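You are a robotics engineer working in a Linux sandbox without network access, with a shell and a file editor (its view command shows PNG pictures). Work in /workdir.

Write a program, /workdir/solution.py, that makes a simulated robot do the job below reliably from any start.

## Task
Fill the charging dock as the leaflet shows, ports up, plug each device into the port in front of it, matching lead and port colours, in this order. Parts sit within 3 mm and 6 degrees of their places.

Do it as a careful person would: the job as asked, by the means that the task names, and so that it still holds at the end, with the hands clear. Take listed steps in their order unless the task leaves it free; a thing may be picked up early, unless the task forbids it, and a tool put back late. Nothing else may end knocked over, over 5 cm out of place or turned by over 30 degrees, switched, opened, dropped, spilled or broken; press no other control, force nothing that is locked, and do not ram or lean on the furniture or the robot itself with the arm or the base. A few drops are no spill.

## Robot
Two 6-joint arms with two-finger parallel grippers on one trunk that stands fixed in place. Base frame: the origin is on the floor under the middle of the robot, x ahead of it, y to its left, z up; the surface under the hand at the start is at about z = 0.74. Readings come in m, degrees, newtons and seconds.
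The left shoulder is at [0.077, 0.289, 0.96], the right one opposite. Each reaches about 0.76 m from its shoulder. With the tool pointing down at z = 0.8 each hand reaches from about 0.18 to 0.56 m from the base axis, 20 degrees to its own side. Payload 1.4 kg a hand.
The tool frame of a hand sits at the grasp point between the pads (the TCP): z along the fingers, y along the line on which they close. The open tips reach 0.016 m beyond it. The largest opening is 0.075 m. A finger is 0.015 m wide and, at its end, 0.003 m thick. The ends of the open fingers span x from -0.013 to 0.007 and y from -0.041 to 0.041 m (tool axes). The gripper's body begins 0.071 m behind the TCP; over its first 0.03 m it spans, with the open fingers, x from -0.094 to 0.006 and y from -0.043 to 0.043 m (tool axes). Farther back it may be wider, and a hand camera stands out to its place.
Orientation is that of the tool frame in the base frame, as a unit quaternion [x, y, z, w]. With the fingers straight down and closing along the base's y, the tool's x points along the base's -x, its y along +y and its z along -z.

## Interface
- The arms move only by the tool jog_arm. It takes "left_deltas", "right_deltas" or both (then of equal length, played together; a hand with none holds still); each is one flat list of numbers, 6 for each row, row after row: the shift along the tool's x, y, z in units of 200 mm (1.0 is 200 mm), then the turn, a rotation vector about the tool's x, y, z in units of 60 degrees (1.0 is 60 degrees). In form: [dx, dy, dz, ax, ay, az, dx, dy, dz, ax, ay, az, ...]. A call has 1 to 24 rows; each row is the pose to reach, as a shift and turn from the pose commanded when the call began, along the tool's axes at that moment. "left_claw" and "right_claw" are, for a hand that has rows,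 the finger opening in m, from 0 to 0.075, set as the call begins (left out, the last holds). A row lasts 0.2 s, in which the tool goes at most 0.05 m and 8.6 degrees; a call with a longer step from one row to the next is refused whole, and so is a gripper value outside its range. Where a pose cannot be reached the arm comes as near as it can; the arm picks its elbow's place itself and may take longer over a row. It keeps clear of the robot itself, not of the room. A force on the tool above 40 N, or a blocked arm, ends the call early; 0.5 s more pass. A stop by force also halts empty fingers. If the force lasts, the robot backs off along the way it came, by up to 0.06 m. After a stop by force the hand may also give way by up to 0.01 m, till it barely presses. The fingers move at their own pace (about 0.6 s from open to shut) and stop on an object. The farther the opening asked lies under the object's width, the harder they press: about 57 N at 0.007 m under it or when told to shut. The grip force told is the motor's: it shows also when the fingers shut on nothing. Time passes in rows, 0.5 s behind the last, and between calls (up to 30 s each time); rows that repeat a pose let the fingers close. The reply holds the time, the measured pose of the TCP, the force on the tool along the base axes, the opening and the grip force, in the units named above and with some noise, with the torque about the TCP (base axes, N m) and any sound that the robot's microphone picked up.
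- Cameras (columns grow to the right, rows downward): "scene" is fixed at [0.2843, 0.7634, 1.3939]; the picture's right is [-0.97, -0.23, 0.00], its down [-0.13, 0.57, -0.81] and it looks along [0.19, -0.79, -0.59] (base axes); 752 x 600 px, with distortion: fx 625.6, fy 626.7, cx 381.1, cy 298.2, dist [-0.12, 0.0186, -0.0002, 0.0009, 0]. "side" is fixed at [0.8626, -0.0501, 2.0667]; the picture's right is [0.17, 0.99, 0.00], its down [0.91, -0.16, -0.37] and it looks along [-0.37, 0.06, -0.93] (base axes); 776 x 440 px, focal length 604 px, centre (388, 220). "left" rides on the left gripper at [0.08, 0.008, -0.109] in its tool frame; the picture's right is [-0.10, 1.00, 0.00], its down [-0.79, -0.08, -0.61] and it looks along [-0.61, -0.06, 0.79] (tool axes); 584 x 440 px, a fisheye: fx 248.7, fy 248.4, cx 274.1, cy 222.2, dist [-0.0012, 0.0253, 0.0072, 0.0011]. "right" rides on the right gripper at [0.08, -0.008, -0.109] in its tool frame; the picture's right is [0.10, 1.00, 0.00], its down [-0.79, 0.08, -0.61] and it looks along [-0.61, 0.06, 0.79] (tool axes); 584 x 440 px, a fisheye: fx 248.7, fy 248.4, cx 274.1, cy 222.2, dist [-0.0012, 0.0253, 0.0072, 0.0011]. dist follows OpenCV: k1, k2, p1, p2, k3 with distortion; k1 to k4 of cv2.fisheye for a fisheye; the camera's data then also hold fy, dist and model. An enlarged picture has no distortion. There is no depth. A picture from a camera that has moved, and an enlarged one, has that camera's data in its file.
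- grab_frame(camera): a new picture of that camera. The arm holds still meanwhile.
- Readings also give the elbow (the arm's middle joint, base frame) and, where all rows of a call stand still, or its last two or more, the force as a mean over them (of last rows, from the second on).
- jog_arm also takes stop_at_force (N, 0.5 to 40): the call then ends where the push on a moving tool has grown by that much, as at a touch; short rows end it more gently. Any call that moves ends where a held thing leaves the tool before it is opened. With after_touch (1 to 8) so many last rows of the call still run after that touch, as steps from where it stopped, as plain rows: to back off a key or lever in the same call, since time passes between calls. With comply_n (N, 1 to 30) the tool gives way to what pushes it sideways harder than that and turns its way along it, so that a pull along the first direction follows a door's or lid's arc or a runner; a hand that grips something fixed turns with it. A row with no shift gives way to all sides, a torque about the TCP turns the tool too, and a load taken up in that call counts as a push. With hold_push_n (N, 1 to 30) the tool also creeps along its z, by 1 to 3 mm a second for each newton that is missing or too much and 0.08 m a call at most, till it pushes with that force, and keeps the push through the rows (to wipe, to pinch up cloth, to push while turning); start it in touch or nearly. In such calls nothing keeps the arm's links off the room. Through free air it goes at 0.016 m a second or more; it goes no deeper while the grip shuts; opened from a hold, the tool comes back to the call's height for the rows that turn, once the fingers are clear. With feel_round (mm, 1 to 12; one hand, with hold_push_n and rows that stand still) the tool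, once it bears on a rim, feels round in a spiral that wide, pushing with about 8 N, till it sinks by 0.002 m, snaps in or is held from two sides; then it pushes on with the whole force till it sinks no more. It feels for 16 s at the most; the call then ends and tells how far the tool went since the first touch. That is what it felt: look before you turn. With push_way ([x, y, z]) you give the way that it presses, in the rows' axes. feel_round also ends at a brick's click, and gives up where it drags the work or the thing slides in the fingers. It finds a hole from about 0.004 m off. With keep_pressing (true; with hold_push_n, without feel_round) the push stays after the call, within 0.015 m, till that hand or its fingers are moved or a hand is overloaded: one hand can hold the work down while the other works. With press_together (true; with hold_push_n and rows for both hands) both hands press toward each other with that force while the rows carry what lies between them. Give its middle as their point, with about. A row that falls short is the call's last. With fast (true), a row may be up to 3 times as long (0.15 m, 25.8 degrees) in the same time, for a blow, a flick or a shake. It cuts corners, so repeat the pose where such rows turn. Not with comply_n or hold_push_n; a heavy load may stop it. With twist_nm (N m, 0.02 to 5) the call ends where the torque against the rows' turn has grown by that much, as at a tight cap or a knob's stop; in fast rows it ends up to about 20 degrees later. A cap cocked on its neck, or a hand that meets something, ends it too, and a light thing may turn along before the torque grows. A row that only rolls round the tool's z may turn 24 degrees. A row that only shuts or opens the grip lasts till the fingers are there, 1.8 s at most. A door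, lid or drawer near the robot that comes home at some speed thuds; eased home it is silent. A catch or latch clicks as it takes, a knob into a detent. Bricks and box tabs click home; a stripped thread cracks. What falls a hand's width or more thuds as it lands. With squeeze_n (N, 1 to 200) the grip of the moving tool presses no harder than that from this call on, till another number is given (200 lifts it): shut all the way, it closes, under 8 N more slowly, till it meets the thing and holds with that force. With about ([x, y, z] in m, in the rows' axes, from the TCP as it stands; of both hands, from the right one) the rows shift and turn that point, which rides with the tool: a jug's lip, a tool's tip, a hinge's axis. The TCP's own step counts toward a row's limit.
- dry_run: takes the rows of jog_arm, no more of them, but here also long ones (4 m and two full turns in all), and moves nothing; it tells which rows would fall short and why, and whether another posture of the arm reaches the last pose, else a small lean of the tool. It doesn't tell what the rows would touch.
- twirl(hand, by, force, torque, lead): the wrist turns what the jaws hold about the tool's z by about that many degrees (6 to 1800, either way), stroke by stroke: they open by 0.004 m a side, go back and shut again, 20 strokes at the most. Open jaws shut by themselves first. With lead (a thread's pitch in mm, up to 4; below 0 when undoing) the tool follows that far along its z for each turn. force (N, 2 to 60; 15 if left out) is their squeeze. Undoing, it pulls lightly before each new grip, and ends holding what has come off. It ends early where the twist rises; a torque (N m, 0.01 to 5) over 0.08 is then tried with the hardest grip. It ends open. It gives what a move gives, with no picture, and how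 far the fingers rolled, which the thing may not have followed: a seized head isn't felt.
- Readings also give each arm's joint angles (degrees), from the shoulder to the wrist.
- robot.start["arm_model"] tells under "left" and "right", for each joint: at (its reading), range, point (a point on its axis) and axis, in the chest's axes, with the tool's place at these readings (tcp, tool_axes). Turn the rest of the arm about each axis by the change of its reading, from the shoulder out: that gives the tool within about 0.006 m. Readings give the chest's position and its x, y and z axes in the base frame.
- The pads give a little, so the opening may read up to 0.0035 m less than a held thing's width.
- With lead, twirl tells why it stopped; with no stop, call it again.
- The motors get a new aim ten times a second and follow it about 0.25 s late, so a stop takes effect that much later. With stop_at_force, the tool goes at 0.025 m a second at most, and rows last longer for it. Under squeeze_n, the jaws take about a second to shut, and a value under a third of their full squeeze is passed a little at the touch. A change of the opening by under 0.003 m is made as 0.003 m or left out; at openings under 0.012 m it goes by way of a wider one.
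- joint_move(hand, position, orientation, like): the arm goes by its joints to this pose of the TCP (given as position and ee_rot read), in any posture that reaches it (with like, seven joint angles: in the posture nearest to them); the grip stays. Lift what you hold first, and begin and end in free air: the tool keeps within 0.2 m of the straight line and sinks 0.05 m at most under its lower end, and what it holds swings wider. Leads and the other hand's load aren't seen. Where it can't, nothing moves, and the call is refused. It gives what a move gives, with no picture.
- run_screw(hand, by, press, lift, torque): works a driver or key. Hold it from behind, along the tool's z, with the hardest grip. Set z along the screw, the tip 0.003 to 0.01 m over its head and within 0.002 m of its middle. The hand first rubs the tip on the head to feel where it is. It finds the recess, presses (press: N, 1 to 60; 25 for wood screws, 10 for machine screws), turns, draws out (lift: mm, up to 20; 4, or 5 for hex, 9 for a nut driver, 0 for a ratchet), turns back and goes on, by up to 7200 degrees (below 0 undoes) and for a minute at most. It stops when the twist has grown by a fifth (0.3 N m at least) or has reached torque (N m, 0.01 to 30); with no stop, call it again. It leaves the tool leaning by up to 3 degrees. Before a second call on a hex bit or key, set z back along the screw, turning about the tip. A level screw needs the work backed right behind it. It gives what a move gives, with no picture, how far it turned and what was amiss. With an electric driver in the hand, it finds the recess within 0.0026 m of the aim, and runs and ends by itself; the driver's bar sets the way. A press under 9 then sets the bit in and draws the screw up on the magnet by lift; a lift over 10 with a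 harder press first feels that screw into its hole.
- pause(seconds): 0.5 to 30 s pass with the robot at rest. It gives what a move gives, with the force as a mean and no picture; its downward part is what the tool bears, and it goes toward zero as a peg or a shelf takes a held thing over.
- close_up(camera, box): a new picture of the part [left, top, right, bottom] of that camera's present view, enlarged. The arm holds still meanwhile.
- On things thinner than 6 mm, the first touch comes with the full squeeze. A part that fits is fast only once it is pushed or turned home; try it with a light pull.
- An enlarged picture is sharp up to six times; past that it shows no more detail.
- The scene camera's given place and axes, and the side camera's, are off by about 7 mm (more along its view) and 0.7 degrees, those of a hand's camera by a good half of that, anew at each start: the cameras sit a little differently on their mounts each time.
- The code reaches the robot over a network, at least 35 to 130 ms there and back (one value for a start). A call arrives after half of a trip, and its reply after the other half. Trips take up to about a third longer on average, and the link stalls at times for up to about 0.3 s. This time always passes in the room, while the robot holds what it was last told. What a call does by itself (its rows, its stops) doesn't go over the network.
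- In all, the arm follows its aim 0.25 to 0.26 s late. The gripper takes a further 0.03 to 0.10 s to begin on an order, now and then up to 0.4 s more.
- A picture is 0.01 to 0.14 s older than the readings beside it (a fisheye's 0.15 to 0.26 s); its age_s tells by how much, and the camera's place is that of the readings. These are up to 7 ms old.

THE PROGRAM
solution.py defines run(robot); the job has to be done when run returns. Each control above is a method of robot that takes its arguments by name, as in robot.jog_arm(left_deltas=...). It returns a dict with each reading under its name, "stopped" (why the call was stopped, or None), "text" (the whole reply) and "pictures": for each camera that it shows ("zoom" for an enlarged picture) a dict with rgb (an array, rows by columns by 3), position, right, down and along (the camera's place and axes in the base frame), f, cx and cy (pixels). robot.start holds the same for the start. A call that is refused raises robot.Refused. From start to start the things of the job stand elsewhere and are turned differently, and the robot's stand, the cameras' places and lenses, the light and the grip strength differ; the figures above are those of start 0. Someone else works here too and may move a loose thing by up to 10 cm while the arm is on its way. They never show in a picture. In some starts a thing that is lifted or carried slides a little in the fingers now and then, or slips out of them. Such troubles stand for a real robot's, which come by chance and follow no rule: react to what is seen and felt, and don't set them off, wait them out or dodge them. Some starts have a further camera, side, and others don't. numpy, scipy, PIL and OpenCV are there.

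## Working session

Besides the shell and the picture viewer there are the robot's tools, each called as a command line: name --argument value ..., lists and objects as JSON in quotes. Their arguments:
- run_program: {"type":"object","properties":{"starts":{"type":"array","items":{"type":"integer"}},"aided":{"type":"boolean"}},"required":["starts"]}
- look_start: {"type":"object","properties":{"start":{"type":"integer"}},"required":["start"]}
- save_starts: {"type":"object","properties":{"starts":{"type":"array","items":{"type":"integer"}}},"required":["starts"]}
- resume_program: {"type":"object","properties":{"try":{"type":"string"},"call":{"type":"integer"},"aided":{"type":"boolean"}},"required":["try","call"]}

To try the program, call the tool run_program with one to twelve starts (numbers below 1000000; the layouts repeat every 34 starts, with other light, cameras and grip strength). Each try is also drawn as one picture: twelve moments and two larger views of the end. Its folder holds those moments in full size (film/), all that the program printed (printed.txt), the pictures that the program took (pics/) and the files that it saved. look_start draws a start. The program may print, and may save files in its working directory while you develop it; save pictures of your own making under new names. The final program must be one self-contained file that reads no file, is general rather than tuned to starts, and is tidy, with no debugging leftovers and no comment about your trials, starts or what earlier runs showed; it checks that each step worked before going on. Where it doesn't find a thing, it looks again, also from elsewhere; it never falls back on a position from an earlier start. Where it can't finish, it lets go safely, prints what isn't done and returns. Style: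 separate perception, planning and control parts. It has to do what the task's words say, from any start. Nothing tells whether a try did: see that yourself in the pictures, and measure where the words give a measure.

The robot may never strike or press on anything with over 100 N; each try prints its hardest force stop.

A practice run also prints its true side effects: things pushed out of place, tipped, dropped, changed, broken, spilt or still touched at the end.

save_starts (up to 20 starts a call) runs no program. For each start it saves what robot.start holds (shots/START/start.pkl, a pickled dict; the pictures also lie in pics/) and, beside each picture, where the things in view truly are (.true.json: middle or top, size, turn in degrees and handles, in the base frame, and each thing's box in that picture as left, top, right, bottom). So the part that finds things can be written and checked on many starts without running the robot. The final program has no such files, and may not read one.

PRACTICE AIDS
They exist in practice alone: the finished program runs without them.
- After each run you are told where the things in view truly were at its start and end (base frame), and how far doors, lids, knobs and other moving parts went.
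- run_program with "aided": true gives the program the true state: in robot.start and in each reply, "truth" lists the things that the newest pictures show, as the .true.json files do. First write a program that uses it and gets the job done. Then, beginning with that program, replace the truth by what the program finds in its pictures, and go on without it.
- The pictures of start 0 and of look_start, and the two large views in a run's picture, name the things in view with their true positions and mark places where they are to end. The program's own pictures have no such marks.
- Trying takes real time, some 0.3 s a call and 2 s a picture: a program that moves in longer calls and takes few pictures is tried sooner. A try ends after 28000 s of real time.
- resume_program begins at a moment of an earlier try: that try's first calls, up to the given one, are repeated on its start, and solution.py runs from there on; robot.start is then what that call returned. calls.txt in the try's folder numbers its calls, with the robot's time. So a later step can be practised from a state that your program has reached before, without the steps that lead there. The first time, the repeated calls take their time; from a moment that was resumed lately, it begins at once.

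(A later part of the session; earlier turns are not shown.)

```bash
cd /workdir && cat src/72_eyes.py
```

```text
# ======================================================================
# Control: looking
# ======================================================================

KINDRED = {"grey": "white", "wood": "yellow"}
DOCK_PATTERN = lattice((-0.06, 0.05), (-0.11, 0.11), [0])


class FixedCamera:
    """A camera of the room."""

    def __init__(self, robot, name, arms):
        self.robot, self.name, self.arms = robot, name, arms
        self.lens = View(robot.start["pictures"][name])
        self.error = np.eye(4)

    def posed(self, picture):
        view = View(picture, self.lens.table)
        view.frame = self.error @ view.told
        view.blockers = self.ready().blockers
        return view

    def ready(self):
        """The camera as it is now, for telling what it would see."""
        self.lens.frame = self.error @ self.lens.told
        self.lens.blockers = [solid for arm in self.arms for solid in arm.solids()]
        return self.lens

    def glance(self):
        return self.posed(self.robot.grab_frame(camera=self.name)["pictures"][self.name])

    def look(self, points, margin=6):
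        box = self.ready().box_around(points, margin)
        return self.posed(self.robot.close_up(camera=self.name, box=box)["pictures"]["zoom"])

    def register(self, dock):
        """Corrects the camera's pose by the dock."""
        view = self.look(apply(dock, DOCK_PATTERN), 25)
        model = DOCK_EDGES.placed(inverse(view.frame) @ dock)
        seen = search_dock(view)[1]
        start = view.frame if seen is None else seen @ inverse(dock) @ view.frame
        fit = fit_pose([view], lambda *_: model, view.frame, spreads([8, 8, 12], 1.0), (7 * MM, *FINE_REACHES), start)
        print("register", self.name, fit.support, gap(view.frame, fit.frame) * U)
        if fit.support > 0.35:
            self.error = view.frame @ inverse(fit.frame) @ self.error


class Eyes:
    """Brings cameras to bear on things, and keeps them calibrated."""

    def __init__(self, robot, arms, scene):
        self.arms, self.scene = arms, scene
        self.fixed = [FixedCamera(robot, name, arms) for name in ("scene", "side") if name in robot.start["pictures"]]

    def park(self, arm):
        rest = pose((0.24, arm.chain.side * 0.52, 0.99), hand_rotation(arm.chain.side * 30, 10))
        if apart(arm.tool, rest)[0] > 0.04:
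            if not self.scene.surveyed:
                arm.rise(self.scene.obstacles())
            arm.travel(rest, self.scene.obstacles())

    def call(self, arm):
        """Clears the table for one arm."""
        self.park(arm.partner)

    def dock_in(self, view):
        """The dock's fit in a view, without any guess."""
        score, frame = search_dock(view)
        if score < 0.9:
            return Fit(frame, np.zeros((6, 6)), 0.0, 0)
        return fit_pose([view], lambda *_: DOCK_EDGES, frame, spreads([15, 15, 1], [0.3, 0.3, 4]), (6 * MM, *FINE_REACHES[:3]))

    def find_dock(self):
        def views():
            yield from (camera.glance() for camera in self.fixed)
            for arm, y in itertools.product(self.arms[::-1], (-0.1, 0.1, -0.3)):
                yield from (arm.glance() for _ in self.tour(arm, np.array([0.48, y, TABLE_Z]), (0.3, 0.42), 50, 1))

        for view in views():
            fit = self.dock_in(view)
            if fit.support > 0.5:
                self.scene.set_dock(flat_pose(*fit.frame[:2, 3], TABLE_Z + DOCK_SIZE[2], yaw_of(fit.frame)))
                return
        raise Setback("the dock is nowhere to be seen")

    def tour(self, arm, target, distances, elevation, count, subject=()):
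        """Brings a hand's camera to look at a point, time after time, from sides that differ as much as they can."""
        obstacles = self.scene.obstacles()
        tools = arm.planner.viewpoints(target, distances, obstacles, arm.opening, elevation)
        eyes = (tools @ arm.calibration.mount)[:, :3, 3]
        clear = in_sight(target, eyes, [solid for solid in self.scene.solids(*subject) if solid.distance(target) > 0], -MM)
        if not clear.any():
            return
        self.call(arm)
        tools, sights = tools[clear], unit(eyes[clear] - target)
        angles = arm.chain.solve(tools)[0] * Planner.EFFORT
        effort = lambda: np.linalg.norm(angles - arm.chain.solve(arm.tool)[0] * Planner.EFFORT, axis=-1)
        traits = np.c_[sights, angles / 120]
        chosen = [np.argmin(effort() / 400 - sights[:, 2])]
        while len(chosen) < min(count, len(tools)):
            chosen.append(np.linalg.norm(traits[:, None] - traits[chosen], axis=-1).min(1).argmax())
        while chosen:
            tool = tools[chosen.pop(0)]
            if arm.planner.slack(tool) > 2:
                arm.travel(tool, obstacles)
                yield
            chosen.sort(key=effort().__getitem__)

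    def seat_camera(self, arm):
        """Measures how the camera sits on the hand, by the fingers."""
        for opening in (0.02, WIDE_OPEN):
            arm.set_fingers(opening)
            view = arm.look(apply(arm.tool, lattice([0.007], np.array([-1, 1]) * (opening / 2 + 0.012), (0.02, -0.035))))
            view.frame, view.blockers = np.eye(4), []
            fit = fit_pose([view], lambda *_: finger_edges(arm.opening), inverse(arm.calibration.mount),
                           spreads(5, 0.6), (8 * MM, 6 * MM, *FINE_REACHES))
            if fit.support > 0.6:
                carry = adjoint(inverse(fit.frame))
                arm.calibration.add_seat(inverse(fit.frame), carry.T @ fit.information @ carry)

    def sight_dock(self, arm):
        """Learns where the hand truly is from one picture of the dock."""
        dock = self.scene.dock
        view = arm.look(apply(dock, DOCK_PATTERN), 15)
        starts = (search_dock(view, rise * MM)[1] for rise in (0, 10, -10, 20, -20))
        for start in itertools.chain([dock], starts):
            fit = fit_pose([view], lambda *_: DOCK_EDGES, dock, spreads(30, 8), (6 * MM, *FINE_REACHES), start)
            if fit.support > 0.62:
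                print("sight", round(fit.support, 2), gap(dock, fit.frame) * U)
                arm.calibration.add_sighting(arm.reading, dock @ inverse(fit.frame) @ view.frame, dock, fit.information)
                return
        print("sight failed")

    def calibrate(self, arm):
        self.seat_camera(arm)
        target = self.scene.dock[:3, 3] + 0.02 * Z + 0.04 * arm.chain.side * Y
        for count in (8, 4, 4):
            for _ in self.tour(arm, target, (0.22, 0.34), 30, count):
                self.sight_dock(arm)
            if len(arm.calibration.sightings) >= 6:
                return
        raise Setback(f"the {arm.name} hand's camera does not make out the dock")

    def overview(self, arms):
        """Wide pictures from above of the table before some arms."""
        views = []
        for arm in sorted(arms, key=lambda arm: abs(arm.tool[1, 3])):
            arm.rise(self.scene.obstacles())
            for x, y in ((0.36, 0.0), (0.52, 0.1), (0.52, 0.35), (0.33, 0.35)):
                target = np.array([x, y * arm.chain.side, TABLE_Z + 0.04])
                views += [arm.glance() for _ in self.tour(arm, target, (0.28, 0.42), 48, 1, self.scene.parts)]
        self.park(arm)
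        views += [camera.glance() for camera in self.fixed]
        return views

    def evidence(self, views, part):
        others = [other for other in self.scene.parts if other is not part and other.frame is not None]
        tint = part.shape.body.tint
        alike = [other.solid for other in others if KINDRED.get(other.shape.body.tint, other.shape.body.tint) == KINDRED.get(tint, tint)]
        alike += [Solid.box(lead.port.frame @ pose(lead.port.depth * Z), RING_SIZE) for lead in self.scene.leads if lead.colour == tint]
        veils = ("grey", "black") if part is self.scene.rack else ()
        return [Evidence(view, tint, self.scene.solids(part), alike + self.scene.stand, veils) for view in views]

    def find_rack(self, views):
        """Finds the rack, and by what stands in it which way round it is."""
        scene = self.scene
        found = search(RACK, self.evidence(views, scene.rack), (*TABLE_AREA[0], TABLE_Z + 6 * MM),
                       (*TABLE_AREA[1], TABLE_Z + RACK.size[2]), STANDING)
        if not found or found[0][0] < 0.15:
            raise Setback("the rack is nowhere to be seen")
        contents = {part: part.place.seat for part in scene.within(scene.rack_slots)}
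        frames = found[0][1] @ HALF_TURNS
        scores = sum((agreement(part.shape, frames @ seat, self.evidence(views, part), 4 * MM)
                      for part, seat in contents.items() if part.shape is not DIVIDER), np.zeros(2))
        members = [(RACK, np.eye(4))] + [(part.shape, seat) for part, seat in contents.items()]

        def model(view, frame):
            solids = [shape.solid(frame @ seat) for shape, seat in members]
            return Edges.join([shape_edges(shape, view, frame @ seat, solids[:k] + solids[k + 1:] + scene.solids()).placed(seat)
                               for k, (shape, seat) in enumerate(members)])

        fit = fit_pose(views, model, frames[scores.argmax()], spreads([8, 8, 0.1], [0.01, 0.01, 3]), (9 * MM, 6 * MM, 4 * MM, 3 * MM))
        print("rack", round(found[0][0], 2), round(fit.support, 2), fit.frame[:3, 3] * 1000, yaw_of(fit.frame))
        scene.set_rack(fit.frame)

    def likely_poses(self, views, part):
        """Searches the whole table for a part, first as it would stand, then in any pose. Gives merits and poses."""
        evidence, shape, found = self.evidence(views, part), part.shape, []
        corners = (*TABLE_AREA[0], TABLE_Z + 3 * MM), (*TABLE_AREA[1], TABLE_Z + shape.size[2])
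        for stances in (STANDING, LYING)[shape is DIVIDER:]:
            for score, frame, _ in search(shape, evidence, *corners, stances, tumbling=stances is LYING):
                fit = fit_part(views, shape, frame, pose(apply(frame, shape.body.centre)), spreads([6, 6, 0.5], [0.3, 0.3, 8]),
                               self.scene.solids(part), WIDE_REACHES[1:4])
                found.append((score + fit.support * min(fit.count / 300, 1), fit.frame))
            found.sort(key=lambda entry: -entry[0])
            if found and found[0][0] > 0.9:
                break
        print("find", shape.name, [(round(f[0], 2), f[1][:3, 3] * 1000) for f in found[:3]])
        return found

    def find(self, views, part):
        for merit, frame in self.likely_poses(views, part)[:4]:
            part.frame = frame
            if (merit > 0.9 and part.standing) or self.confirm(part, 3):
                return
        part.frame = None
        raise Setback(f"the {part.shape.name} is nowhere to be seen")

    def survey(self):
        """Finds the rack and all dividers and devices that are not in the dock."""
        scene = self.scene
        views = self.overview(self.arms)
        loose = [part for part in scene.devices[::-1] + scene.dividers if not part.depth]
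        for part in [scene.rack, *loose, *scene.within(scene.rack_slots)]:
            part.frame = None
        self.find_rack(views)
        for part in loose:
            self.find(views, part)
        for view in views[::-1]:
            scene.note_bare(view)
        scene.surveyed = True

    def close_views(self, target, half_width, count):
        """Close pictures, from above and from several sides, of what lies around a point."""
        around, views = target + CUBE * (2 * half_width, 2 * half_width, 0.02), []
        arms = sorted(self.arms, key=lambda arm: arm.chain.side * (0.1 - target[1]))
        for (farthest, elevation), arm in itertools.product(((0.23, 52), (0.33, 36)), arms):
            if len(views) < 2:
                tour = self.tour(arm, target, half_width + np.array([0.13, farthest]), elevation, count - len(views), self.scene.plugs)
                views += [arm.look(around) for _ in tour]
        return views

    def plug_options(self, lead, spot):
        """Takes a close look at a spot. Gives merit, pose and plug for each way in which a lost plug may lie there."""
        views, solids = self.close_views(spot, 0.055, 2), self.scene.solids()
        for plug in lead.lost_plugs if views else ():
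            for merit, frame in plug_poses(plug.shape, views, self.evidence(views, plug), spot, solids):
                spine = apply(frame, np.c_[[0.1, 0.5, 1.0]] * plug.shape.size[2] * Z)
                if lead.place_at(plug, frame) or all(solid.distance(spine).min() > -MM for solid in solids):
                    for view in views: NOTES.append(("option", view.call, plug.shape.name, frame, merit))
                    yield merit, frame, plug

    def sweeps(self, lead):
        """Sets of pictures, each with the corners of the room that it is good for: at a lead's haunts, then everywhere."""
        for middle, half_width in lead.haunts:
            low, high = middle[:2] + np.c_[[-1.2, 1.2]] * half_width
            yield self.close_views(middle, half_width, 3), (*low, TABLE_Z + 4 * MM), (*high, middle[2] + 0.08)
        for arms in (self.arms[1:], self.arms):
            yield self.overview(arms), (*TABLE_AREA[0], TABLE_Z + 4 * MM), (*TABLE_AREA[1], TABLE_Z + 0.07)

    def find_plugs(self, lead):
        """Searches for a lead's loose plugs, farther and farther afield and less and less choosy."""
        lead.stir()
        options, least_merit = [], 1.12 if lead.colour == "white" else 1.3
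        for views, low, high in self.sweeps(lead):
            looked_at = []
            for view in views[::-1]:
                self.scene.note_bare(view)
            for spot in blobs(lead.narrow.shape, self.evidence(views, lead.lost_plugs[0]), low, high, 5):
                if lead.can_reach(spot) and all(np.linalg.norm(spot - other) > 0.03 for other in looked_at):
                    looked_at.append(spot)
                    print("  spot", lead.colour, spot * 1000)
                    options += self.plug_options(lead, spot)
                    if lead.adopt(options, least_merit):
                        return
            least_merit = max(least_merit - 0.11, 0.98)
            if lead.adopt(options, least_merit):
                return

    def find_cord(self, lead):
        """Points at which a lead's cord lies free on the table behind its loose plugs, and its direction there."""
        behind = [plug.middle + 0.09 * unit(plug.frame[:3, 2] * (1, 1, 0)) for plug in lead.loose_plugs if plug.frame is not None]
        middle = np.r_[np.mean(behind, 0)[:2], TABLE_Z] if behind else None
        views = behind and self.close_views(middle, 0.11, 3)
        if not views:
            return [], []
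        points, yaws = cord_points(views, lead.colour, middle - 0.13, middle + 0.13, self.scene.solids())
        behind_plugs = lead.distance_to_tips(points) > 0.055
        return points[behind_plugs], yaws[behind_plugs]

    def anchored(self, view, place, others, shift_mm):
        """Sets a view right by a device's socket, or else by the edges around a place. Tells how well that went, from 0 to 1."""
        by_edges = lambda: float(anchor(view, self.scene.landmarks(place, view), others, shift_mm))
        return (anchor_at_socket(view, place.mouth, others, 3.0) or by_edges() / 2) if place.is_socket else by_edges()

    def post_watcher(self, hold, place):
        """Brings the free hand's camera to where it sees a held plug and its port from the side, each time from another."""
        arm, target, scene = hold.arm.partner, place.mouth[:3, 3], self.scene
        holder = [solid.placed(pose(target - hold.frame[:3, 3] + 4 * MM * Z)) for solid in hold.arm.solids()]
        tools = np.concatenate([arm.planner.viewpoints(target, distances, scene.obstacles() + holder + hold.arm.solids(), arm.opening, 24)
                                for distances in ((0.23, 0.3), (0.28, 0.36))])
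        eyes = (tools @ arm.calibration.mount)[:, :3, 3]
        points = target + lattice((-0.005, 0.005), [0], (0.002, 0.008))
        clear = np.all([in_sight(point, eyes, scene.solids() + holder) for point in points], 0)
        if clear.any():
            tools, eyes, sights = tools[clear], eyes[clear], unit(eyes[clear] - target)
            costs = np.abs(np.abs(sights @ hold.arm.tool[:3, 1]) - 0.85) + 0.5 * np.abs(sights[:, 2] - 0.52) + 0.5 / arm.planner.slack(tools)
            costs -= 0.4 * np.mean([in_sight(point, eyes, scene.solids() + scene.stalks()) for point in [*points, *(points + 0.012 * Z)]], 0)
            costs += sum(0.3 * np.exp(-np.sum((sights - tried) ** 2, 1) / 0.2 ** 2) for tried in hold.watched_from)
            hold.watched_from += (sights[costs.argmin()],)
            print("  WATCH", len(clear), clear.sum(), sights[costs.argmin()], costs.min().round(2))
            with contextlib.suppress(Setback):
                arm.travel(tools[costs.argmin()], scene.obstacles())

    def side_views(self, cameras, shape, frame, place):
        """Pictures from those of some cameras that see a part's lower end and what it is to go into, each with how well."""
        scene, skin = self.scene, shape.skin()
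        points = apply(frame, skin)
        for camera in cameras:
            if camera.ready().sees(points[skin[:, 2] < (0.3 if shape.is_plug else 0.5) * shape.size[2]], scene.solids()).mean() > 0.5:
                view = camera.look(points, 20)
                clarity = self.anchored(view, place, [*scene.solids(place.host), shape.solid(frame)], 2.0)
                if clarity:
                    yield view, clarity

    def measure(self, arm, part, shift_mm=6.0):
        """Takes a close look at a part that isn't held, and updates its pose. Tells whether it was seen."""
        scene, shape, place = self.scene, part.shape, part.place
        others = scene.solids(part)
        view = arm.look(apply(part.frame, shape.skin()), 22 if part.depth else 12)
        pivot, prior = pose(part.middle), spreads([shift_mm, shift_mm, 2.5], [0.6, 0.6, shift_mm])
        slack = prior * 1.5 if place or part.standing else spreads(1.5 * shift_mm, 8)
        if part.is_loose_plug:
            pivot, prior, slack = plug_pivot(shape, part.frame), spreads([4, 4, 0.6], [8, 2, 6]), spreads([5, 5, 0.6], [20, 2, 10])
        elif part.depth and self.anchored(view, place, scene.solids(place.host), min(shift_mm, 4.0)):
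            arm.trust(view)
            pivot, prior = place.frame @ pose(place.depth / 2 * Z), spreads([0.6, 0.6, 2.0 if shape.is_plug else 0.4], [2.5, 1.0, 1.0])
            slack = spreads([1, 1, 3], [4, 5, 2])
        fit = best_fit([view], shape, part.frame, pivot, prior, slack, others, 0.62 if part.depth and not shape.is_plug else 0.86)
        share = colour_share([view], shape, fit.frame, others)
        print("  measure", shape.name, round(fit.support, 2), fit.count, round(share, 2), gap(part.frame, fit.frame) * U)
        NOTES.append(("fit", view.call, shape.name, fit.frame))
        if fit.support < (0.72 if share < 0.4 else 0.55) or fit.count < 25:
            return False
        part.frame = port_up(view, shape, fit.frame, others) if shape.has_port else fit.frame
        return True

    def visits(self, part):
        """Gives an arm each time that its camera has been brought to another good view of a part."""
        target = apply(part.frame, (0, 0, 0.8 * part.shape.size[2]))
        for arm in sorted(self.arms, key=lambda arm: np.linalg.norm(arm.tool[:3, 3] - target)):
            yield from (arm for _ in self.tour(arm, target, (0.17, 0.32), 35, 3, [part]))

    def confirm(self, part, looks=1):
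        """Measures a part from wherever it can be seen well. Tells whether it is there."""
        sightings = (arm for arm in self.visits(part) if self.measure(arm, part))
        return len(list(itertools.islice(sightings, looks))) > 0

    def insist(self, part):
        """It is a setback if a part is not to be seen from anywhere at the place where it should be."""
        if not self.confirm(part):
            part.forget()
            raise Setback(f"the {part.shape.name} is not where it was")

    def sees_home(self, arm, part):
        """Whether a close look shows a part just where it was put in."""
        shape, place, others = part.shape, part.place, self.scene.solids(part)
        view = arm.look(apply(place.frame, shape.skin()), 30)
        anchor(view, self.scene.landmarks(place, view), self.scene.solids(place.host), 4.0)
        fit = fit_part([view], shape, place.frame, place.mouth, spreads([0.8, 0.8, 1.5], 1.5), others)
        least_support, leeway = (0.62, 3.2 * MM) if shape.is_plug else (0.3, 7 * MM)
        print("  seated", shape.name, round(fit.support, 2), round(colour_share([view], shape, fit.frame, others), 2), gap(place.frame, fit.frame) * U)
        NOTES.append(("fit", view.call, shape.name, fit.frame))
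        return fit.support > least_support and apart(place.frame, fit.frame)[0] < leeway and colour_share([view], shape, fit.frame, others) > 0.5

    def is_home(self, part):
        return any(self.sees_home(arm, part) for arm in self.visits(part))

    def lean_of(self, plug):
        """How far a device's plug is seen to be off its place, across the pocket, as the device leans."""
        scene, device = self.scene, plug.place.host
        around = np.vstack([apply(device.frame, device.shape.skin()), plug.tail])
        views = [camera.look(around, 25) for camera in self.fixed]
        views += [arm.look(around, 40) for arm in itertools.islice(self.visits(device), 2)]
        views = [view for view in views if self.anchored(view, device.place, scene.solids(), 3.0)] or views
        hinge, leans = device.frame @ pose(device.depth / 2 * Z), np.arange(-5, 5.1, 0.25)
        frames = hinge @ pose(rotation=turn(X, leans)) @ inverse(hinge) @ plug.frame
        scores = agreement(plug.shape, frames, self.evidence(views, plug), 2 * MM) - 0.01 * np.abs(leans)
        for e in self.evidence(views, plug): s_ = agreement(plug.shape, frames, [e], 2 * MM); print("  lean", e.view.call, leans[s_.argmax()], s_[::4])
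        return (inverse(plug.frame) @ frames[scores.argmax()])[1, 3] * plug.frame[:3, 1]

    def inspect(self):
        """Looks at every seated plug if one was heard to pop out, and forgets where that one was."""
        if any("pop" in arm.heard for arm in self.arms):
            for arm in self.arms:
                arm.heard.discard("pop")
            for plug in self.scene.plugs:
                if plug.snapped and not self.is_home(plug):
                    print("GONE", plug.shape.name)
                    plug.forget()

    def examine(self, hold):
        """Finds how a plug has settled in the fingers: it may have rolled or be pinched across its corners."""
        arm, shape = hold.arm, hold.part.shape
        view, options = arm.look(apply(hold.frame, shape.skin()), 40), []
        for grip in hold.grip.rolls(shape, arm.opening):
            guess = arm.tool @ inverse(grip.tool)
            pivot = pose(apply(guess, shape.body.centre), view.frame[:3, :3])
            fit = best_fit([view], shape, guess, pivot, spreads(0.5, 0.8), spreads([0.5, 4, 0.5], 3), [], 0.6, tries=3)
            options.append((fit.support, fit.frame if fit.support > 0.55 else guess, grip.width))
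        _, frame, width = max(options, key=lambda option: option[0])
        print("  examine", round(arm.opening * 1000, 1), np.array([option[0] for option in options]), gap(hold.frame, frame) * U)
        NOTES.append(("fit", view.call, shape.name, frame))
        hold.grip = replace(hold.grip, width=width)
        hold.seen_at(frame)

    def spot(self, hold, guess):
        """Where the free hand's camera sees a plug that the other hand holds out; the guess if it doesn't make it out."""
        shape, middle = hold.part.shape, pose(hold.part.shape.body.centre)
        view = hold.arm.partner.look(apply(guess, shape.skin()), 22)
        pivot = pose(apply(guess, shape.body.centre), view.frame[:3, :3])
        rig = [solid.placed(hold.grip.tool) for solid in gripper_solids(hold.grip.width)]
        view.blockers = hold.arm.partner.solids()[-len(rig):]
        fit = best_fit([view], replace(shape, cover=rig), guess, pivot, spreads([3, 3, 0.6], [1.2, 1.2, 2]),
                       spreads([4, 4, 0.6], [2, 2, 5]), [], 0.7)
        print("  offered", round(fit.support, 2), fit.count, gap(pivot, fit.frame @ inverse(guess) @ pivot) * U)
        NOTES.append(("fit", view.call, shape.name, fit.frame))
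        shift, angle = apart(hold.frame @ middle, fit.frame @ middle)
        plausible = shift < 9 * MM and angle < 12
        return fit.frame if fit.count >= 15 and fit.support > (0.4 if plausible else 0.75) else guess

    def gauge(self, hold, place):
        """Measures how a part sits in the hand and, near a deep place, where the hand is. Tells whether the place was seen."""
        scene, arm, shape = self.scene, hold.arm, hold.part.shape
        others = scene.solids()
        views = [arm.look(apply(hold.frame, shape.skin()), 40 if place.is_socket else 22)]
        hold.clarity = anchored = place.depth and self.anchored(views[0], place, [*scene.solids(place.host), shape.solid(hold.frame)], 3.0)
        if anchored:
            arm.trust(views[0])
        if place.depth and not shape.is_plug:
            views += [view for view, _ in self.side_views(self.fixed, shape, hold.frame, place)]
        prior = spreads([1.5, 0.4, 1.5], [0.8, 2, 0.8]) if len(views) > 1 else spreads([0.5, 0.4, 0.5], [0.8, 0.6, 0.8])
        fit = best_fit(views, shape, hold.frame, arm.tool @ pose(PAD), prior, spreads([4, 0.5, 4], [1, 9, 1]), others,
                       0.8 if len(views) > 1 else -1 if hold.sure else 0.6)
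        share = colour_share(views[:1], shape, fit.frame, others)
        print("  gauge", shape.name, len(views), round(fit.support, 2), fit.count, round(share, 2), gap(hold.frame, fit.frame) * U)
        for view in views: NOTES.append(("fit", view.call, shape.name, fit.frame))
        seen = fit.support > (0.6 if share < 0.35 and not shape.is_plug else 0.45)
        if seen:
            hold.seen_at(fit.frame)
        seen_from_side = shape.is_plug and self.gauge_from_side(hold, place, views[0])
        hold.sure = hold.sure or (seen and seen_from_side)
        if anchored or hold.clarity > 0.8:
            hold.caught_in = None
        if not (seen or seen_from_side or hold.sure):
            raise Setback(f"the {shape.name} is not in the hand as it should be")
        return anchored

    def gauge_from_side(self, hold, place, own):
        """Measures what the hand's own view tells badly: how far off the port is, and the plug's lean. Tells whether it could."""
        arm, shape, tip = hold.arm, hold.part.shape, hold.frame[:3, 3]
        sight = unit(tip - own.eye)
        across = unit(np.cross(arm.tool[:3, 1], sight))
        pivot = pose(tip, np.c_[across, np.cross(sight, across), sight])
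        for view, clarity in self.side_views([arm.partner, *self.fixed], shape, hold.frame, place):
            fit = best_fit([view], shape, hold.frame, pivot, spreads([0.6, 0.3, 2.5], [0.3, 2.5, 0.3]),
                           spreads([0.6, 0.3, 4], [0.3, 7, 0.3]), self.scene.solids() + self.scene.stalks(), 0.7)
            print("  side", round(fit.support, 2), fit.count, gap(hold.frame, fit.frame) * U)
            NOTES.append(("fit", view.call, shape.name, fit.frame))
            hold.clarity = max(hold.clarity, clarity)
            if fit.support > 0.5:
                farther = (apply(fit.frame @ hold.grip.tool, PAD) - apply(arm.tool, PAD)) @ sight
                own.frame = shifted(own.frame, (farther - np.clip(farther / 2, -MM, MM)) * sight)
                arm.trust(own)
                hold.seen_at(fit.frame)
                return True
        return False
```

```bash
cd /workdir && cat src/58_places.py && cat ed.py res.py build.py && cat exp/log.py
```

```text
def table_places(part, stances, spots, yaws):
    """Places where a part rests on the table."""
    return [Place(frame, fee=1.0) for stance in stances for spot in spots for frame in resting(part.shape, stance, spot, yaws)]


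def spots_near(scene, part, point, count):
    """The free spots, handy for the arms, that are nearest to a point and have room for a part."""
    spots = scene.free_spots(part, part.shape.size[0 if part.standing else 2] / 2 + 14 * MM)
    spots = spots[(spots[:, 0] > 0.24) & (spots[:, 0] < 0.56) & (np.abs(spots[:, 1]) < 0.46)]
    return spots[np.argsort(np.linalg.norm(spots[:, :2] - point, axis=1))[:2 * count:2]]


def meetings(lead, count):
    """Places in the air, near a lead's port, at which a plug can change hands: best with its tail toward the rest of the lead."""
    port = lead.port.frame[:3, 3]
    spot = port + 0.15 * unit(((0.3, 0, 0) - port) * (1, 1, 0))
    spot = np.array([max(spot[0], 0.32), spot[1], 0.93])
    homeward = unit((lead.waiting_spot if len(lead.loose_plugs) > 1 else port) - spot)
    rotations = Rotation.random(count, random_state=0).as_matrix()
    return [Place(frame, fee=1.5 * max(-frame[:3, 2] @ homeward, 0) ** 2) for frame in pose(spot, rotations[rotations[:, 2, 2] > -0.3])]


def stopovers(scene, part, goals):
    """Places where a part can wait for another grip."""
    shape, places = part.shape, []
    if shape is DIVIDER:
        places = scene.empty(scene.slots + scene.rack_slots[1:])
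    elif shape is DEVICES[0]:
        places = scene.empty(scene.rack_slots[:1])
    elif shape.has_port:
        places = table_places(part, STANDING, spots_near(scene, part, (0.34, 0), 45), np.arange(0, 180, 45.0))
    if not part.standing:
        places += table_places(part, LYING, spots_near(scene, part, (0.34, 0), 40)[::4], np.arange(0, 360, 30.0))
    return [place for place in places if place not in goals]


def itinerary(scene, part, goals, relays, planners, obstacles):
    """A part's way to some goals, with up to `relays` changes of grip: a plug changes hands, anything else is set down."""
    if relays and part.shape.is_plug:
        return Passing(part, goals, meetings(scene.lead_of(part), 1500 if relays < 3 else 6000), relays, planners, obstacles)
    return Itinerary(part, goals, stopovers(scene, part, goals) if relays else [], relays, planners, obstacles)


def aside_places(scene, part, points):
    """Places on the table where a device stands well away from some points."""
    spots = spots_near(scene, part, (0.34, 0.3), 200)
    away = np.linalg.norm(spots[:, None, :2] - np.array(points)[:, :2], axis=-1).min(1)
    return table_places(part, STANDING, spots[away > min(0.24, away.max() - 0.04)][:30], np.arange(0, 180, 45.0))


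def lay_bys(scene, plug, grip):
    """Places to leave a held plug: best flat on the table by its lead's waiting spot, with its tail toward the port."""
    lead, places = scene.lead_of(plug), []
    stances = [*LYING, hand_rotation(0, 15) @ grip.tool[:3, :3].T]
    for place in table_places(plug, stances, spots_near(scene, plug, lead.lay_by[:2], 6), np.arange(0, 360, 30.0)):
        tail, tip = place.frame[:3, 2:].T
        fee = 2 * tail @ lead.outward + 3 * abs(tail[2]) + np.linalg.norm(tip - lead.lay_by) / 0.03
        places += [Place(shifted(place.frame, (plug.shape.tip * max(tail[2], 0) + drop * MM) * Z), fee=fee + drop / 4) for drop in (0, 10, 20)]
    return places


def cage(scene, plug, planners):
    """The hand, and its grip, whose open fingers get most easily to either side of a seated plug across the device; or None."""
    plan = Itinerary(plug, [plug.place], [], 0, planners, scene.solids(plug))
    ways = [(hand, grip) for hand, grip in plan.ways if grip.width == plug.shape.size[1]]
    efforts = np.array([plan.efforts_at([Place(plug.frame, plug.depth)], *way, CAGE_PLAY)[0, 0] for way in ways])
    return ways[efforts.argmin()] if np.isfinite(efforts.min()) else None


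def hoisting(lead, planner, tool):
    """Tool poses that lift a lead by its wide plug till it hangs free, and lower its other end onto the waiting spot."""
    yaws, tilts, _ = lattice(range(-180, 180, 15), range(0, 91, 10), [0]).T
    for spot, height in ((lead.port.frame[:3, 3] - 0.04 * X, 1.17), (lead.waiting_spot, 1.17), (lead.lay_by, 0.97)):
        tools = pose((max(spot[0], 0.27), spot[1], height), hand_rotation(yaws, tilts))
        tool = tools[np.argmin(apart(tool, tools)[1] + 30 * np.maximum(8 - planner.slack(tools), 0))]
        yield tool


def ways_to_lay(scene, lead, planner, load, tilt, splay):
    """Free ways to lay a hanging lead down toward its port, so that its plugs trail out to the waiting spot.

    The hand keeps its `tilt` if it can, and the angle `splay` that it had to the plugs when the lead still lay.
    """
    paid_out, solids = np.arange(-0.035, load.hanging + 0.02, 8 * MM)[:, None], scene.solids(*lead.loose_plugs)
    options = np.array(list(itertools.product((0, 0.03, 0.06, 0.09), range(-75, 76, 25), (0, -20, 20, -40), (0, 1), (0.02, 0.05))))
    for inset, skew, lean, mirrored, low in options[np.argsort(np.abs(options) @ (60, 0.04, 0.05, 0.3, 20))]:
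        rotation = hand_rotation(heading(lead.outward) + (splay if mirrored else -splay) + skew, tilt + lean)
        course = np.maximum(load.hanging - paid_out, low) * Z + (0.03 - inset - np.maximum(paid_out, 0)) * lead.outward
        tools = pose(lead.waiting_spot + course - rotation @ FINGERTIP.mean(0), rotation)
        if (planner.slack(tools[::-3]).min() > 3 and planner.slack(tools[0]) > 3
                and planner.clearance(tools[:1], solids, PINCH_OPENING, load)[0] > 5 * MM
                and planner.clearance(tools[::-3], solids, PINCH_OPENING).min() > 8 * MM):
            yield tools


def touching(spots, rotations):
    """Tool poses in which the lowest corner of the shut fingertips touches the table at some spots."""
    corners = np.vstack([FINGERTIP + 3 * MM * Y, FINGERTIP - 3 * MM * Y]) @ rotations.swapaxes(1, 2)
    weights = corners[..., 2:] < corners[..., 2:].min(1, keepdims=True) + 0.1 * MM
    return pose(spots * (1, 1, 0) + TABLE_Z * Z - np.sum(weights * corners, 1) / weights.sum(1), rotations)


def tugs(scene, lead, planner, points, yaws):
    """Ways to take a lead by its cord and lay it down anew, the best first: pinch, lift, load and laying."""
    nearest, tether = lead.distance_to_tips(points), lead.tether()
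    index, half_turn, tilt = lattice(range(len(points)), (0, 180), (-15, 0, 15, 30, 40, 45, 49)).astype(int).T
    tools = touching(points[index], hand_rotation(yaws[index] + half_turn, tilt))
    hanging = LEAD_LENGTH - nearest[index] - 0.015 if tether is None else nearest[index] + 0.01
    outward = (points[index] - planner.chain.root) * (1, 1, 0)
    handy = unit(outward) * np.clip(np.linalg.norm(outward, axis=1, keepdims=True), 0.24, 0.57)
    lifted = shifted(tools, handy - outward + (hanging[:, None] + 0.035) * Z)
    slack = np.minimum(planner.slack(tools), planner.slack(lifted))
    room = planner.clearance(shifted(tools, 6 * MM * Z), scene.solids(), PINCH_OPENING)
    splays = heading(lead.tips.mean(0) - points[index]) - yaws[index] - half_turn
    costs = (hanging + 0.02 * np.abs(np.cos(np.radians(splays))) if tether is None else np.abs(hanging - 0.08)) / 0.02
    costs = np.where((slack > 3) & (room > 4 * MM), costs + np.abs(tilt) / 40 + 8 / np.maximum(slack, 1), np.inf)
    for k in np.argsort(costs)[:min(np.isfinite(costs).sum(), 12)]:
        load = replace(NO_LOAD, hanging=hanging[k], tether=tether, leash=LEAD_LENGTH - 0.05 - hanging[k])
        yield from ((tools[k], lifted[k], load, laying) for laying in ways_to_lay(scene, lead, planner, load, tilt[k], splays[k]))


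def rakes(scene, lead, planner, points, yaws):
    """Strokes of the shut fingers that draw a far cord closer, the best first."""
    index, roll, tilt = lattice(range(len(points)), (0, -45, 45, -80, 80), (30, 40, 48, 55, 60)).astype(int).T
    outward = unit((points[index] - planner.chain.root) * (1, 1, 0))
    bearings = heading(outward)
    tools = touching(points[index] + 0.013 * outward, hand_rotation(bearings, tilt) @ turn(Z, roll))
    usable = (np.abs(wrap(yaws[index] - bearings, 180)) > 45) & (planner.slack(tools) > 3) & (points[index, 0] > 0.55)
    for k in np.argsort(tilt / 20 + np.abs(roll) / 90 - lead.distance_to_tips(points)[index] / 0.025):
        stroke = shifted(tools[k], -np.arange(0, 0.085, 0.005)[:, None] * outward[k])
        if usable[k] and planner.clearance(shifted(stroke, 6 * MM * Z), scene.solids(*scene.plugs), 0.0).min() > 4 * MM:
            yield stroke
def sub(f,a,b,n=1):
    f='/workdir/src/'+f+'.py'; s=open(f).read(); assert s.count(a)>=1,(f,a); assert n!=1 or s.count(a)==1,('many',f,a); open(f,'w').write(s.replace(a,b))
def cut(f,a,b,new):
    """replace from the start of a up to (not including) b; b=None means to the end"""
    f='/workdir/src/'+f+'.py'; s=open(f).read(); assert s.count(a)==1,(f,a,s.count(a)); i=s.index(a); j=len(s) if b is None else s.index(b,i+1); open(f,'w').write(s[:i]+new+s[j:])
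def add(f,new): open('/workdir/src/'+f+'.py','a').write(new)
"""res.py RUN INDEX [script]: builds solution.py to go on from the last snapshot at or before my log index; prints the call to resume at."""
import sys,glob,pickle,os,re
run,idx=sys.argv[1],int(sys.argv[2]); d=glob.glob(f'/workdir/runs/{run}')[0]
sn=pickle.load(open(d+'/snaps.pkl','rb')); k=max(c for c in sn if c<=idx)
m=re.search(r'^_BASE=(\d+)',open(d+'/solution.py').read(),re.M); base=int(m[1]) if m else 0
script=open(sys.argv[3]).read() if len(sys.argv)>3 else 'def go(job,robot): job.do()\n'
open('/workdir/exp/_resume.py','w').write(open('/workdir/exp/snap.py').read()+f'\n_BASE={base+k}\n_STATE={sn[k]!r}\n'+script+'''
def run(robot):
    job=load_job(_STATE,robot,globals())
    for a in job.arms:
        if not isinstance(a.load,Load): a.load=Load(a.load)
        if not hasattr(a,'partner'): a.partner,a.snapped=job.arms[a is job.arms[0]],False
        if not hasattr(a,'heard'):
            a.heard=set()
            for p in job.scene.plugs: p.snapped=bool(p.depth)
            for l in job.scene.leads:
                if l.handled: l.haunt=l.port.frame[:3,3]*(1,1,0)+(-0.1,-0.1,TABLE_Z)
    if job.scene.bare.shape!=job.scene.cells.shape[:2]: job.scene.bare=np.zeros(job.scene.cells.shape[:2],bool)
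    job.began=time.monotonic(); go(job,robot)
''')
os.system('python3 /workdir/build.py /workdir/exp/_resume.py /workdir/exp/log.py'); print(os.path.basename(d),'index',k,'call',base+k, 'snaps',sorted(sn))
import glob,sys
src=''.join(open(f).read() for f in sorted(glob.glob('/workdir/src/*.py')))
open('/workdir/lib.py','w').write(src.rstrip('\n')+'\n')
extra=''.join('\n\n'+open(f).read() for f in sys.argv[1:])
open('/workdir/solution.py','w').write(src.rstrip('\n')+'\n'+extra)
import pickle as _pk, io as _io, zlib as _zl, base64 as _b64
def _shapes(g): return {s.name:s for s in (g['DIVIDER'],g['RACK'],*g['DEVICES'],*g['WIDE_PLUGS'],*g['NARROW_PLUGS'])}
def dump_job(job,g):
    class P(_pk.Pickler):
        def persistent_id(s,o):
            n=type(o).__name__
            if n=='_Rec': return ('robot',)
            if n=='Shape': return ('shape',o.name)
            if isinstance(o,type) and g.get(o.__name__) is o: return ('class',o.__name__)
            if o is job.scene.cells: return ('cells',)
            if n=='ndarray' and o.ndim==3 and o.size>300000: return ('zeros',o.shape,o.dtype.str)
            if n=='Generator': return ('rng',)
    f=_io.BytesIO(); P(f,2).dump(job); return _b64.b85encode(_zl.compress(f.getvalue(),9)).decode()
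def load_job(text,robot,g):
    class Un(_pk.Unpickler):
        def persistent_load(s,p):
            if p[0]=='robot': return robot
            if p[0]=='shape': return _shapes(g)[p[1]]
            if p[0]=='class': return g[p[1]]
            if p[0]=='cells': return g['Scene']().cells
            if p[0]=='rng': return np.random.default_rng(1)
            return np.zeros(p[1],p[2])
    return Un(_io.BytesIO(_zl.decompress(_b64.b85decode(text)))).load()
import pickle as _pk, builtins as _b, io as _io, traceback as _tb, time as _tm
class _Rec:
    def __init__(s, robot):
        s._r=robot; s.start=robot.start; s.Refused=robot.Refused; s.log=[('start',{},s._strip(robot.start))]
    def _strip(s,r):
        d={k:v for k,v in r.items() if k!='pictures'}
        d['pictures']={k:{a:b for a,b in v.items() if a!='rgb'} for k,v in r.get('pictures',{}).items()}
        return d
    def __getattr__(s,name):
        if name.startswith('_'): raise AttributeError(name)
        f=getattr(s._r,name)
        def call(**kw):
            if _tm.time()-_T0>_LIMIT: raise KeyboardInterrupt
            try: r=f(**kw)
            except s.Refused as e:
                s.log.append((name,kw,{'refused':str(e)})); raise
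            s.log.append((name,kw,s._strip(r))); return r
        return call
_run=run
_out=_io.StringIO()
_rec=None
def print(*a,**k):
    _b.print(f'[{len(_rec.log)-1 if _rec else 0}]',*a,**k,file=_out)
NOTES=[]
_VIEWS={}
_vinit=View.__init__
def _vi(self,picture,table=None):
    _vinit(self,picture,table); self.call=len(_rec.log)-1
    if self.call:
        for k,v in _VIEWS.items():
            if not isinstance(v,tuple) and k<self.call-60: _VIEWS[k]=_vpack(v)
        _VIEWS[self.call]=self
def _vpack(v): return (v.frame,v.table,[(s.corners,s.normals,s.offsets) for s in v.blockers])
View.__init__=_vi
_SNAPS={}
def SNAP(job): _SNAPS[len(_rec.log)-1]=dump_job(job,globals())
def _snapped(f):
    def g(self,*a,**k):
        if _rec and len(_rec.log)-1 not in _SNAPS: SNAP(self)
        return f(self,*a,**k)
    return g
for _n in ('advance','connect','set_off','rearrange'):
    if hasattr(Job,_n): setattr(Job,_n,_snapped(getattr(Job,_n)))
U=np.r_[[1000]*3,[57.3]*3]
_T0=_tm.time(); _LIMIT=6600
_work=Job.work
def _w(self):
    try: _work(self)
    except Setback: raise
    except Exception:
        _tb.print_exc(file=_out); raise Setback('BUG')
Job.work=_w
def run(robot):
    global _rec,_T0
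    _T0=_tm.time()
    np.set_printoptions(linewidth=200,suppress=True,precision=2)
    _rec=_Rec(robot); t0=_tm.time()
    try: _run(_rec)
    except BaseException:
        _tb.print_exc(limit=-3,file=_out)
    finally:
        print('real',int(_tm.time()-t0),'cpu',int(_tm.process_time()))
        _pk.dump((_rec.log,NOTES,{k:v if isinstance(v,tuple) else _vpack(v) for k,v in _VIEWS.items()}),open('log.pkl','wb'))
        _pk.dump(_SNAPS,open('snaps.pkl','wb'))
        open('out.txt','w').write(_out.getvalue())
        _b.print(_out.getvalue()[-250:])
```

```bash
cd /workdir && cat an80.py && python3 an80.py 036_start80 704 718
```

```text
import pickle,sys,numpy as np
np.set_printoptions(linewidth=220,suppress=True,precision=1)
log=pickle.load(open(f'runs/{sys.argv[1]}/log.pkl','rb'))[0]
for k in range(int(sys.argv[2]),int(sys.argv[3])+1):
    n,kw,r=log[k]
    if 'right_position' not in r: print(k,n,kw.get('camera')); continue
    print(k,n,[a for a in kw],'R',np.array(r['right_position'])*1000,'F',np.array(r['right_ft_force']),'J',r['right_joint angles'],'| L',np.array(r['left_position'])*1000,'F',np.array(r['left_ft_force']),'J',r['left_joint angles'])
    if r['stopped'] or 'reach' in r['text']: print('     ',r['text'][:int(sys.argv[4]) if len(sys.argv)>4 else 500].replace('\n',' / '))
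704 jog_arm ['right_deltas', 'right_claw'] R [464.6  -9.4 885.7] F [4.4 3.4 1.3] J [37.6, 53.6, 0.0, 46.9, 75.3, 110.2, 83.9] | L [247.1 513.2 992.1] F [1.5 1.1 1.1] J [-47.5, 4.7, 0.0, 96.1, 71.8, 87.3, -18.5]
705 jog_arm ['right_deltas'] R [426.1  -2.9 809. ] F [6.1 4.2 0.4] J [39.3, 65.9, 0.0, 41.9, 71.5, 90.3, -1.7] | L [247.1 513.2 992.1] F [2.5 1.7 0.8] J [-47.5, 4.7, 0.0, 96.1, 71.8, 87.3, -18.5]
706 close_up right
707 jog_arm ['right_deltas'] R [423.2  -0.4 798.6] F [-1.3 -2.3  1.3] J [40.2, 80.3, 0.0, 16.3, 87.1, 90.3, -5.7] | L [247.1 513.2 992.1] F [1.8 1.6 0.8] J [-47.5, 4.7, 0.0, 96.1, 71.8, 87.3, -18.5]
708 jog_arm ['right_deltas'] R [422.1  -0.5 776. ] F [-6.7 -6.2  1. ] J [40.2, 78.5, 0.0, 25.4, 80.4, 90.3, -5.9] | L [247.  513.2 992.1] F [2.2 3.  0.2] J [-47.5, 4.7, 0.0, 96.1, 71.8, 87.3, -18.5]
709 jog_arm ['right_deltas'] R [423.8  -0.6 776.4] F [-2.2 -2.3  0.9] J [40.3, 81.9, 0.0, 18.4, 84.1, 90.6, -6.2] | L [247.1 513.2 992.1] F [1.6 2.2 0.7] J [-47.5, 4.7, 0.0, 96.1, 71.8, 87.3, -18.5]
710 jog_arm ['right_deltas'] R [422.6  -1.4 769.8] F [0.5 0.7 1.1] J [40.3, 81.6, 0.0, 20.7, 82.5, 90.6, -6.1] | L [247.1 513.2 992.1] F [2.1 2.1 2.2] J [-47.5, 4.7, 0.0, 96.1, 71.8, 87.3, -18.5]
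711 jog_arm ['right_deltas', 'right_claw'] R [422.4  -1.5 769.6] F [1.3 0.5 1.6] J [40.3, 81.6, 0.0, 20.7, 82.5, 90.6, -6.2] | L [247.1 513.2 992.1] F [2.1 2.1 1. ] J [-47.5, 4.7, 0.0, 96.1, 71.8, 87.3, -18.5]
712 jog_arm ['right_deltas'] R [422.3  -2.  792.4] F [-0.2 -0.3 -1.5] J [40.2, 82.3, 0.0, 13.9, 88.3, 90.6, -6.2] | L [247.1 513.2 992.1] F [1.8 2.2 1.1] J [-47.5, 4.7, 0.0, 96.1, 71.8, 87.3, -18.5]
713 close_up right
714 jog_arm ['right_deltas'] R [464.6  81.3 956.2] F [10.5  6.   5.9] J [35.3, 70.9, 0.0, 2.7, 80.6, 54.5, -31.6] | L [247.3 513.3 992.1] F [-1.4 -2.1 -0.9] J [-47.4, 4.7, 0.0, 96.0, 71.8, 87.3, -18.5]
      t: 1260.7 / left_position: [0.2473, 0.5133, 0.9921] / left_ee_rot: [-0.247, 0.966, 0.017, 0.068] / left_ft_force: [-1.4, -2.1, -0.9] / left_moment: [0.02, -0.04, -0.03] / left_width: 0.0469 / left_finger_force: 0.1 / left_joint angles: [-47.4, 4.7, 0.0, 96.0, 71.8, 87.3, -18.5] / left_elbow: [0.0879, 0.331, 1.2231] / right_position: [0.4646, 0.0813, 0.9562] / right_ee_rot: [-0.568, 0.738, 0.303, 0.202] / right_ft_force: [10.5, 6.0, 5.9] / right_moment: [-0.04, -0.06, -0.03] / right_width: 0.0069 / right_finger_force: 53.5 / 
715 jog_arm ['right_deltas', 'right_claw'] R [464.5  81.4 956. ] F [12.1  5.7  7.2] J [35.3, 70.9, 0.0, 2.8, 80.6, 54.6, -31.6] | L [247.4 513.3 992.1] F [-0.3 -1.7 -1.5] J [-47.4, 4.7, 0.0, 96.0, 71.8, 87.3, -18.5]
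716 close_up right
717 jog_arm ['right_deltas'] R [457.7  69.  937.2] F [23.9 11.6 13.6] J [34.5, 72.7, 0.0, 2.8, 83.7, 55.0, -27.4] | L [247.6 513.4 992.2] F [-1.6 -2.7 -1.1] J [-47.4, 4.8, 0.0, 95.9, 71.8, 87.3, -18.5]
      t: 1265.5 / left_position: [0.2476, 0.5134, 0.9922] / left_ee_rot: [-0.247, 0.966, 0.017, 0.068] / left_ft_force: [-1.6, -2.7, -1.1] / left_moment: [0.0, -0.02, -0.04] / left_width: 0.0469 / left_finger_force: 0.1 / left_joint angles: [-47.4, 4.8, 0.0, 95.9, 71.8, 87.3, -18.5] / left_elbow: [0.0879, 0.331, 1.2231] / right_position: [0.4577, 0.069, 0.9372] / right_ee_rot: [-0.529, 0.776, 0.306, 0.154] / right_ft_force: [23.9, 11.6, 13.6] / right_moment: [0.02, -0.04, 0.04] / right_width: 0.0069 / right_finger_force: 53.7 / ri
718 jog_arm ['right_deltas'] R [473.6  57.1 931.2] F [-2.  -0.4 -2.8] J [32.4, 73.2, 0.0, 3.3, 82.7, 53.6, -31.6] | L [247.6 513.1 992.4] F [-2.  -1.9 -1.7] J [-47.4, 4.8, 0.0, 95.9, 71.8, 87.3, -18.5]
      t: 1266.6 / left_position: [0.2476, 0.5131, 0.9924] / left_ee_rot: [-0.247, 0.966, 0.017, 0.068] / left_ft_force: [-2.0, -1.9, -1.7] / left_moment: [0.0, -0.03, -0.01] / left_width: 0.0469 / left_finger_force: 0.1 / left_joint angles: [-47.4, 4.8, 0.0, 95.9, 71.8, 87.3, -18.5] / left_elbow: [0.0879, 0.331, 1.2231] / right_position: [0.4736, 0.0571, 0.9312] / right_ee_rot: [-0.543, 0.762, 0.308, 0.17] / right_ft_force: [-2.0, -0.4, -2.8] / right_moment: [0.02, 0.04, -0.01] / right_width: 0.0069 / right_finger_force: 54.4 / ri
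```

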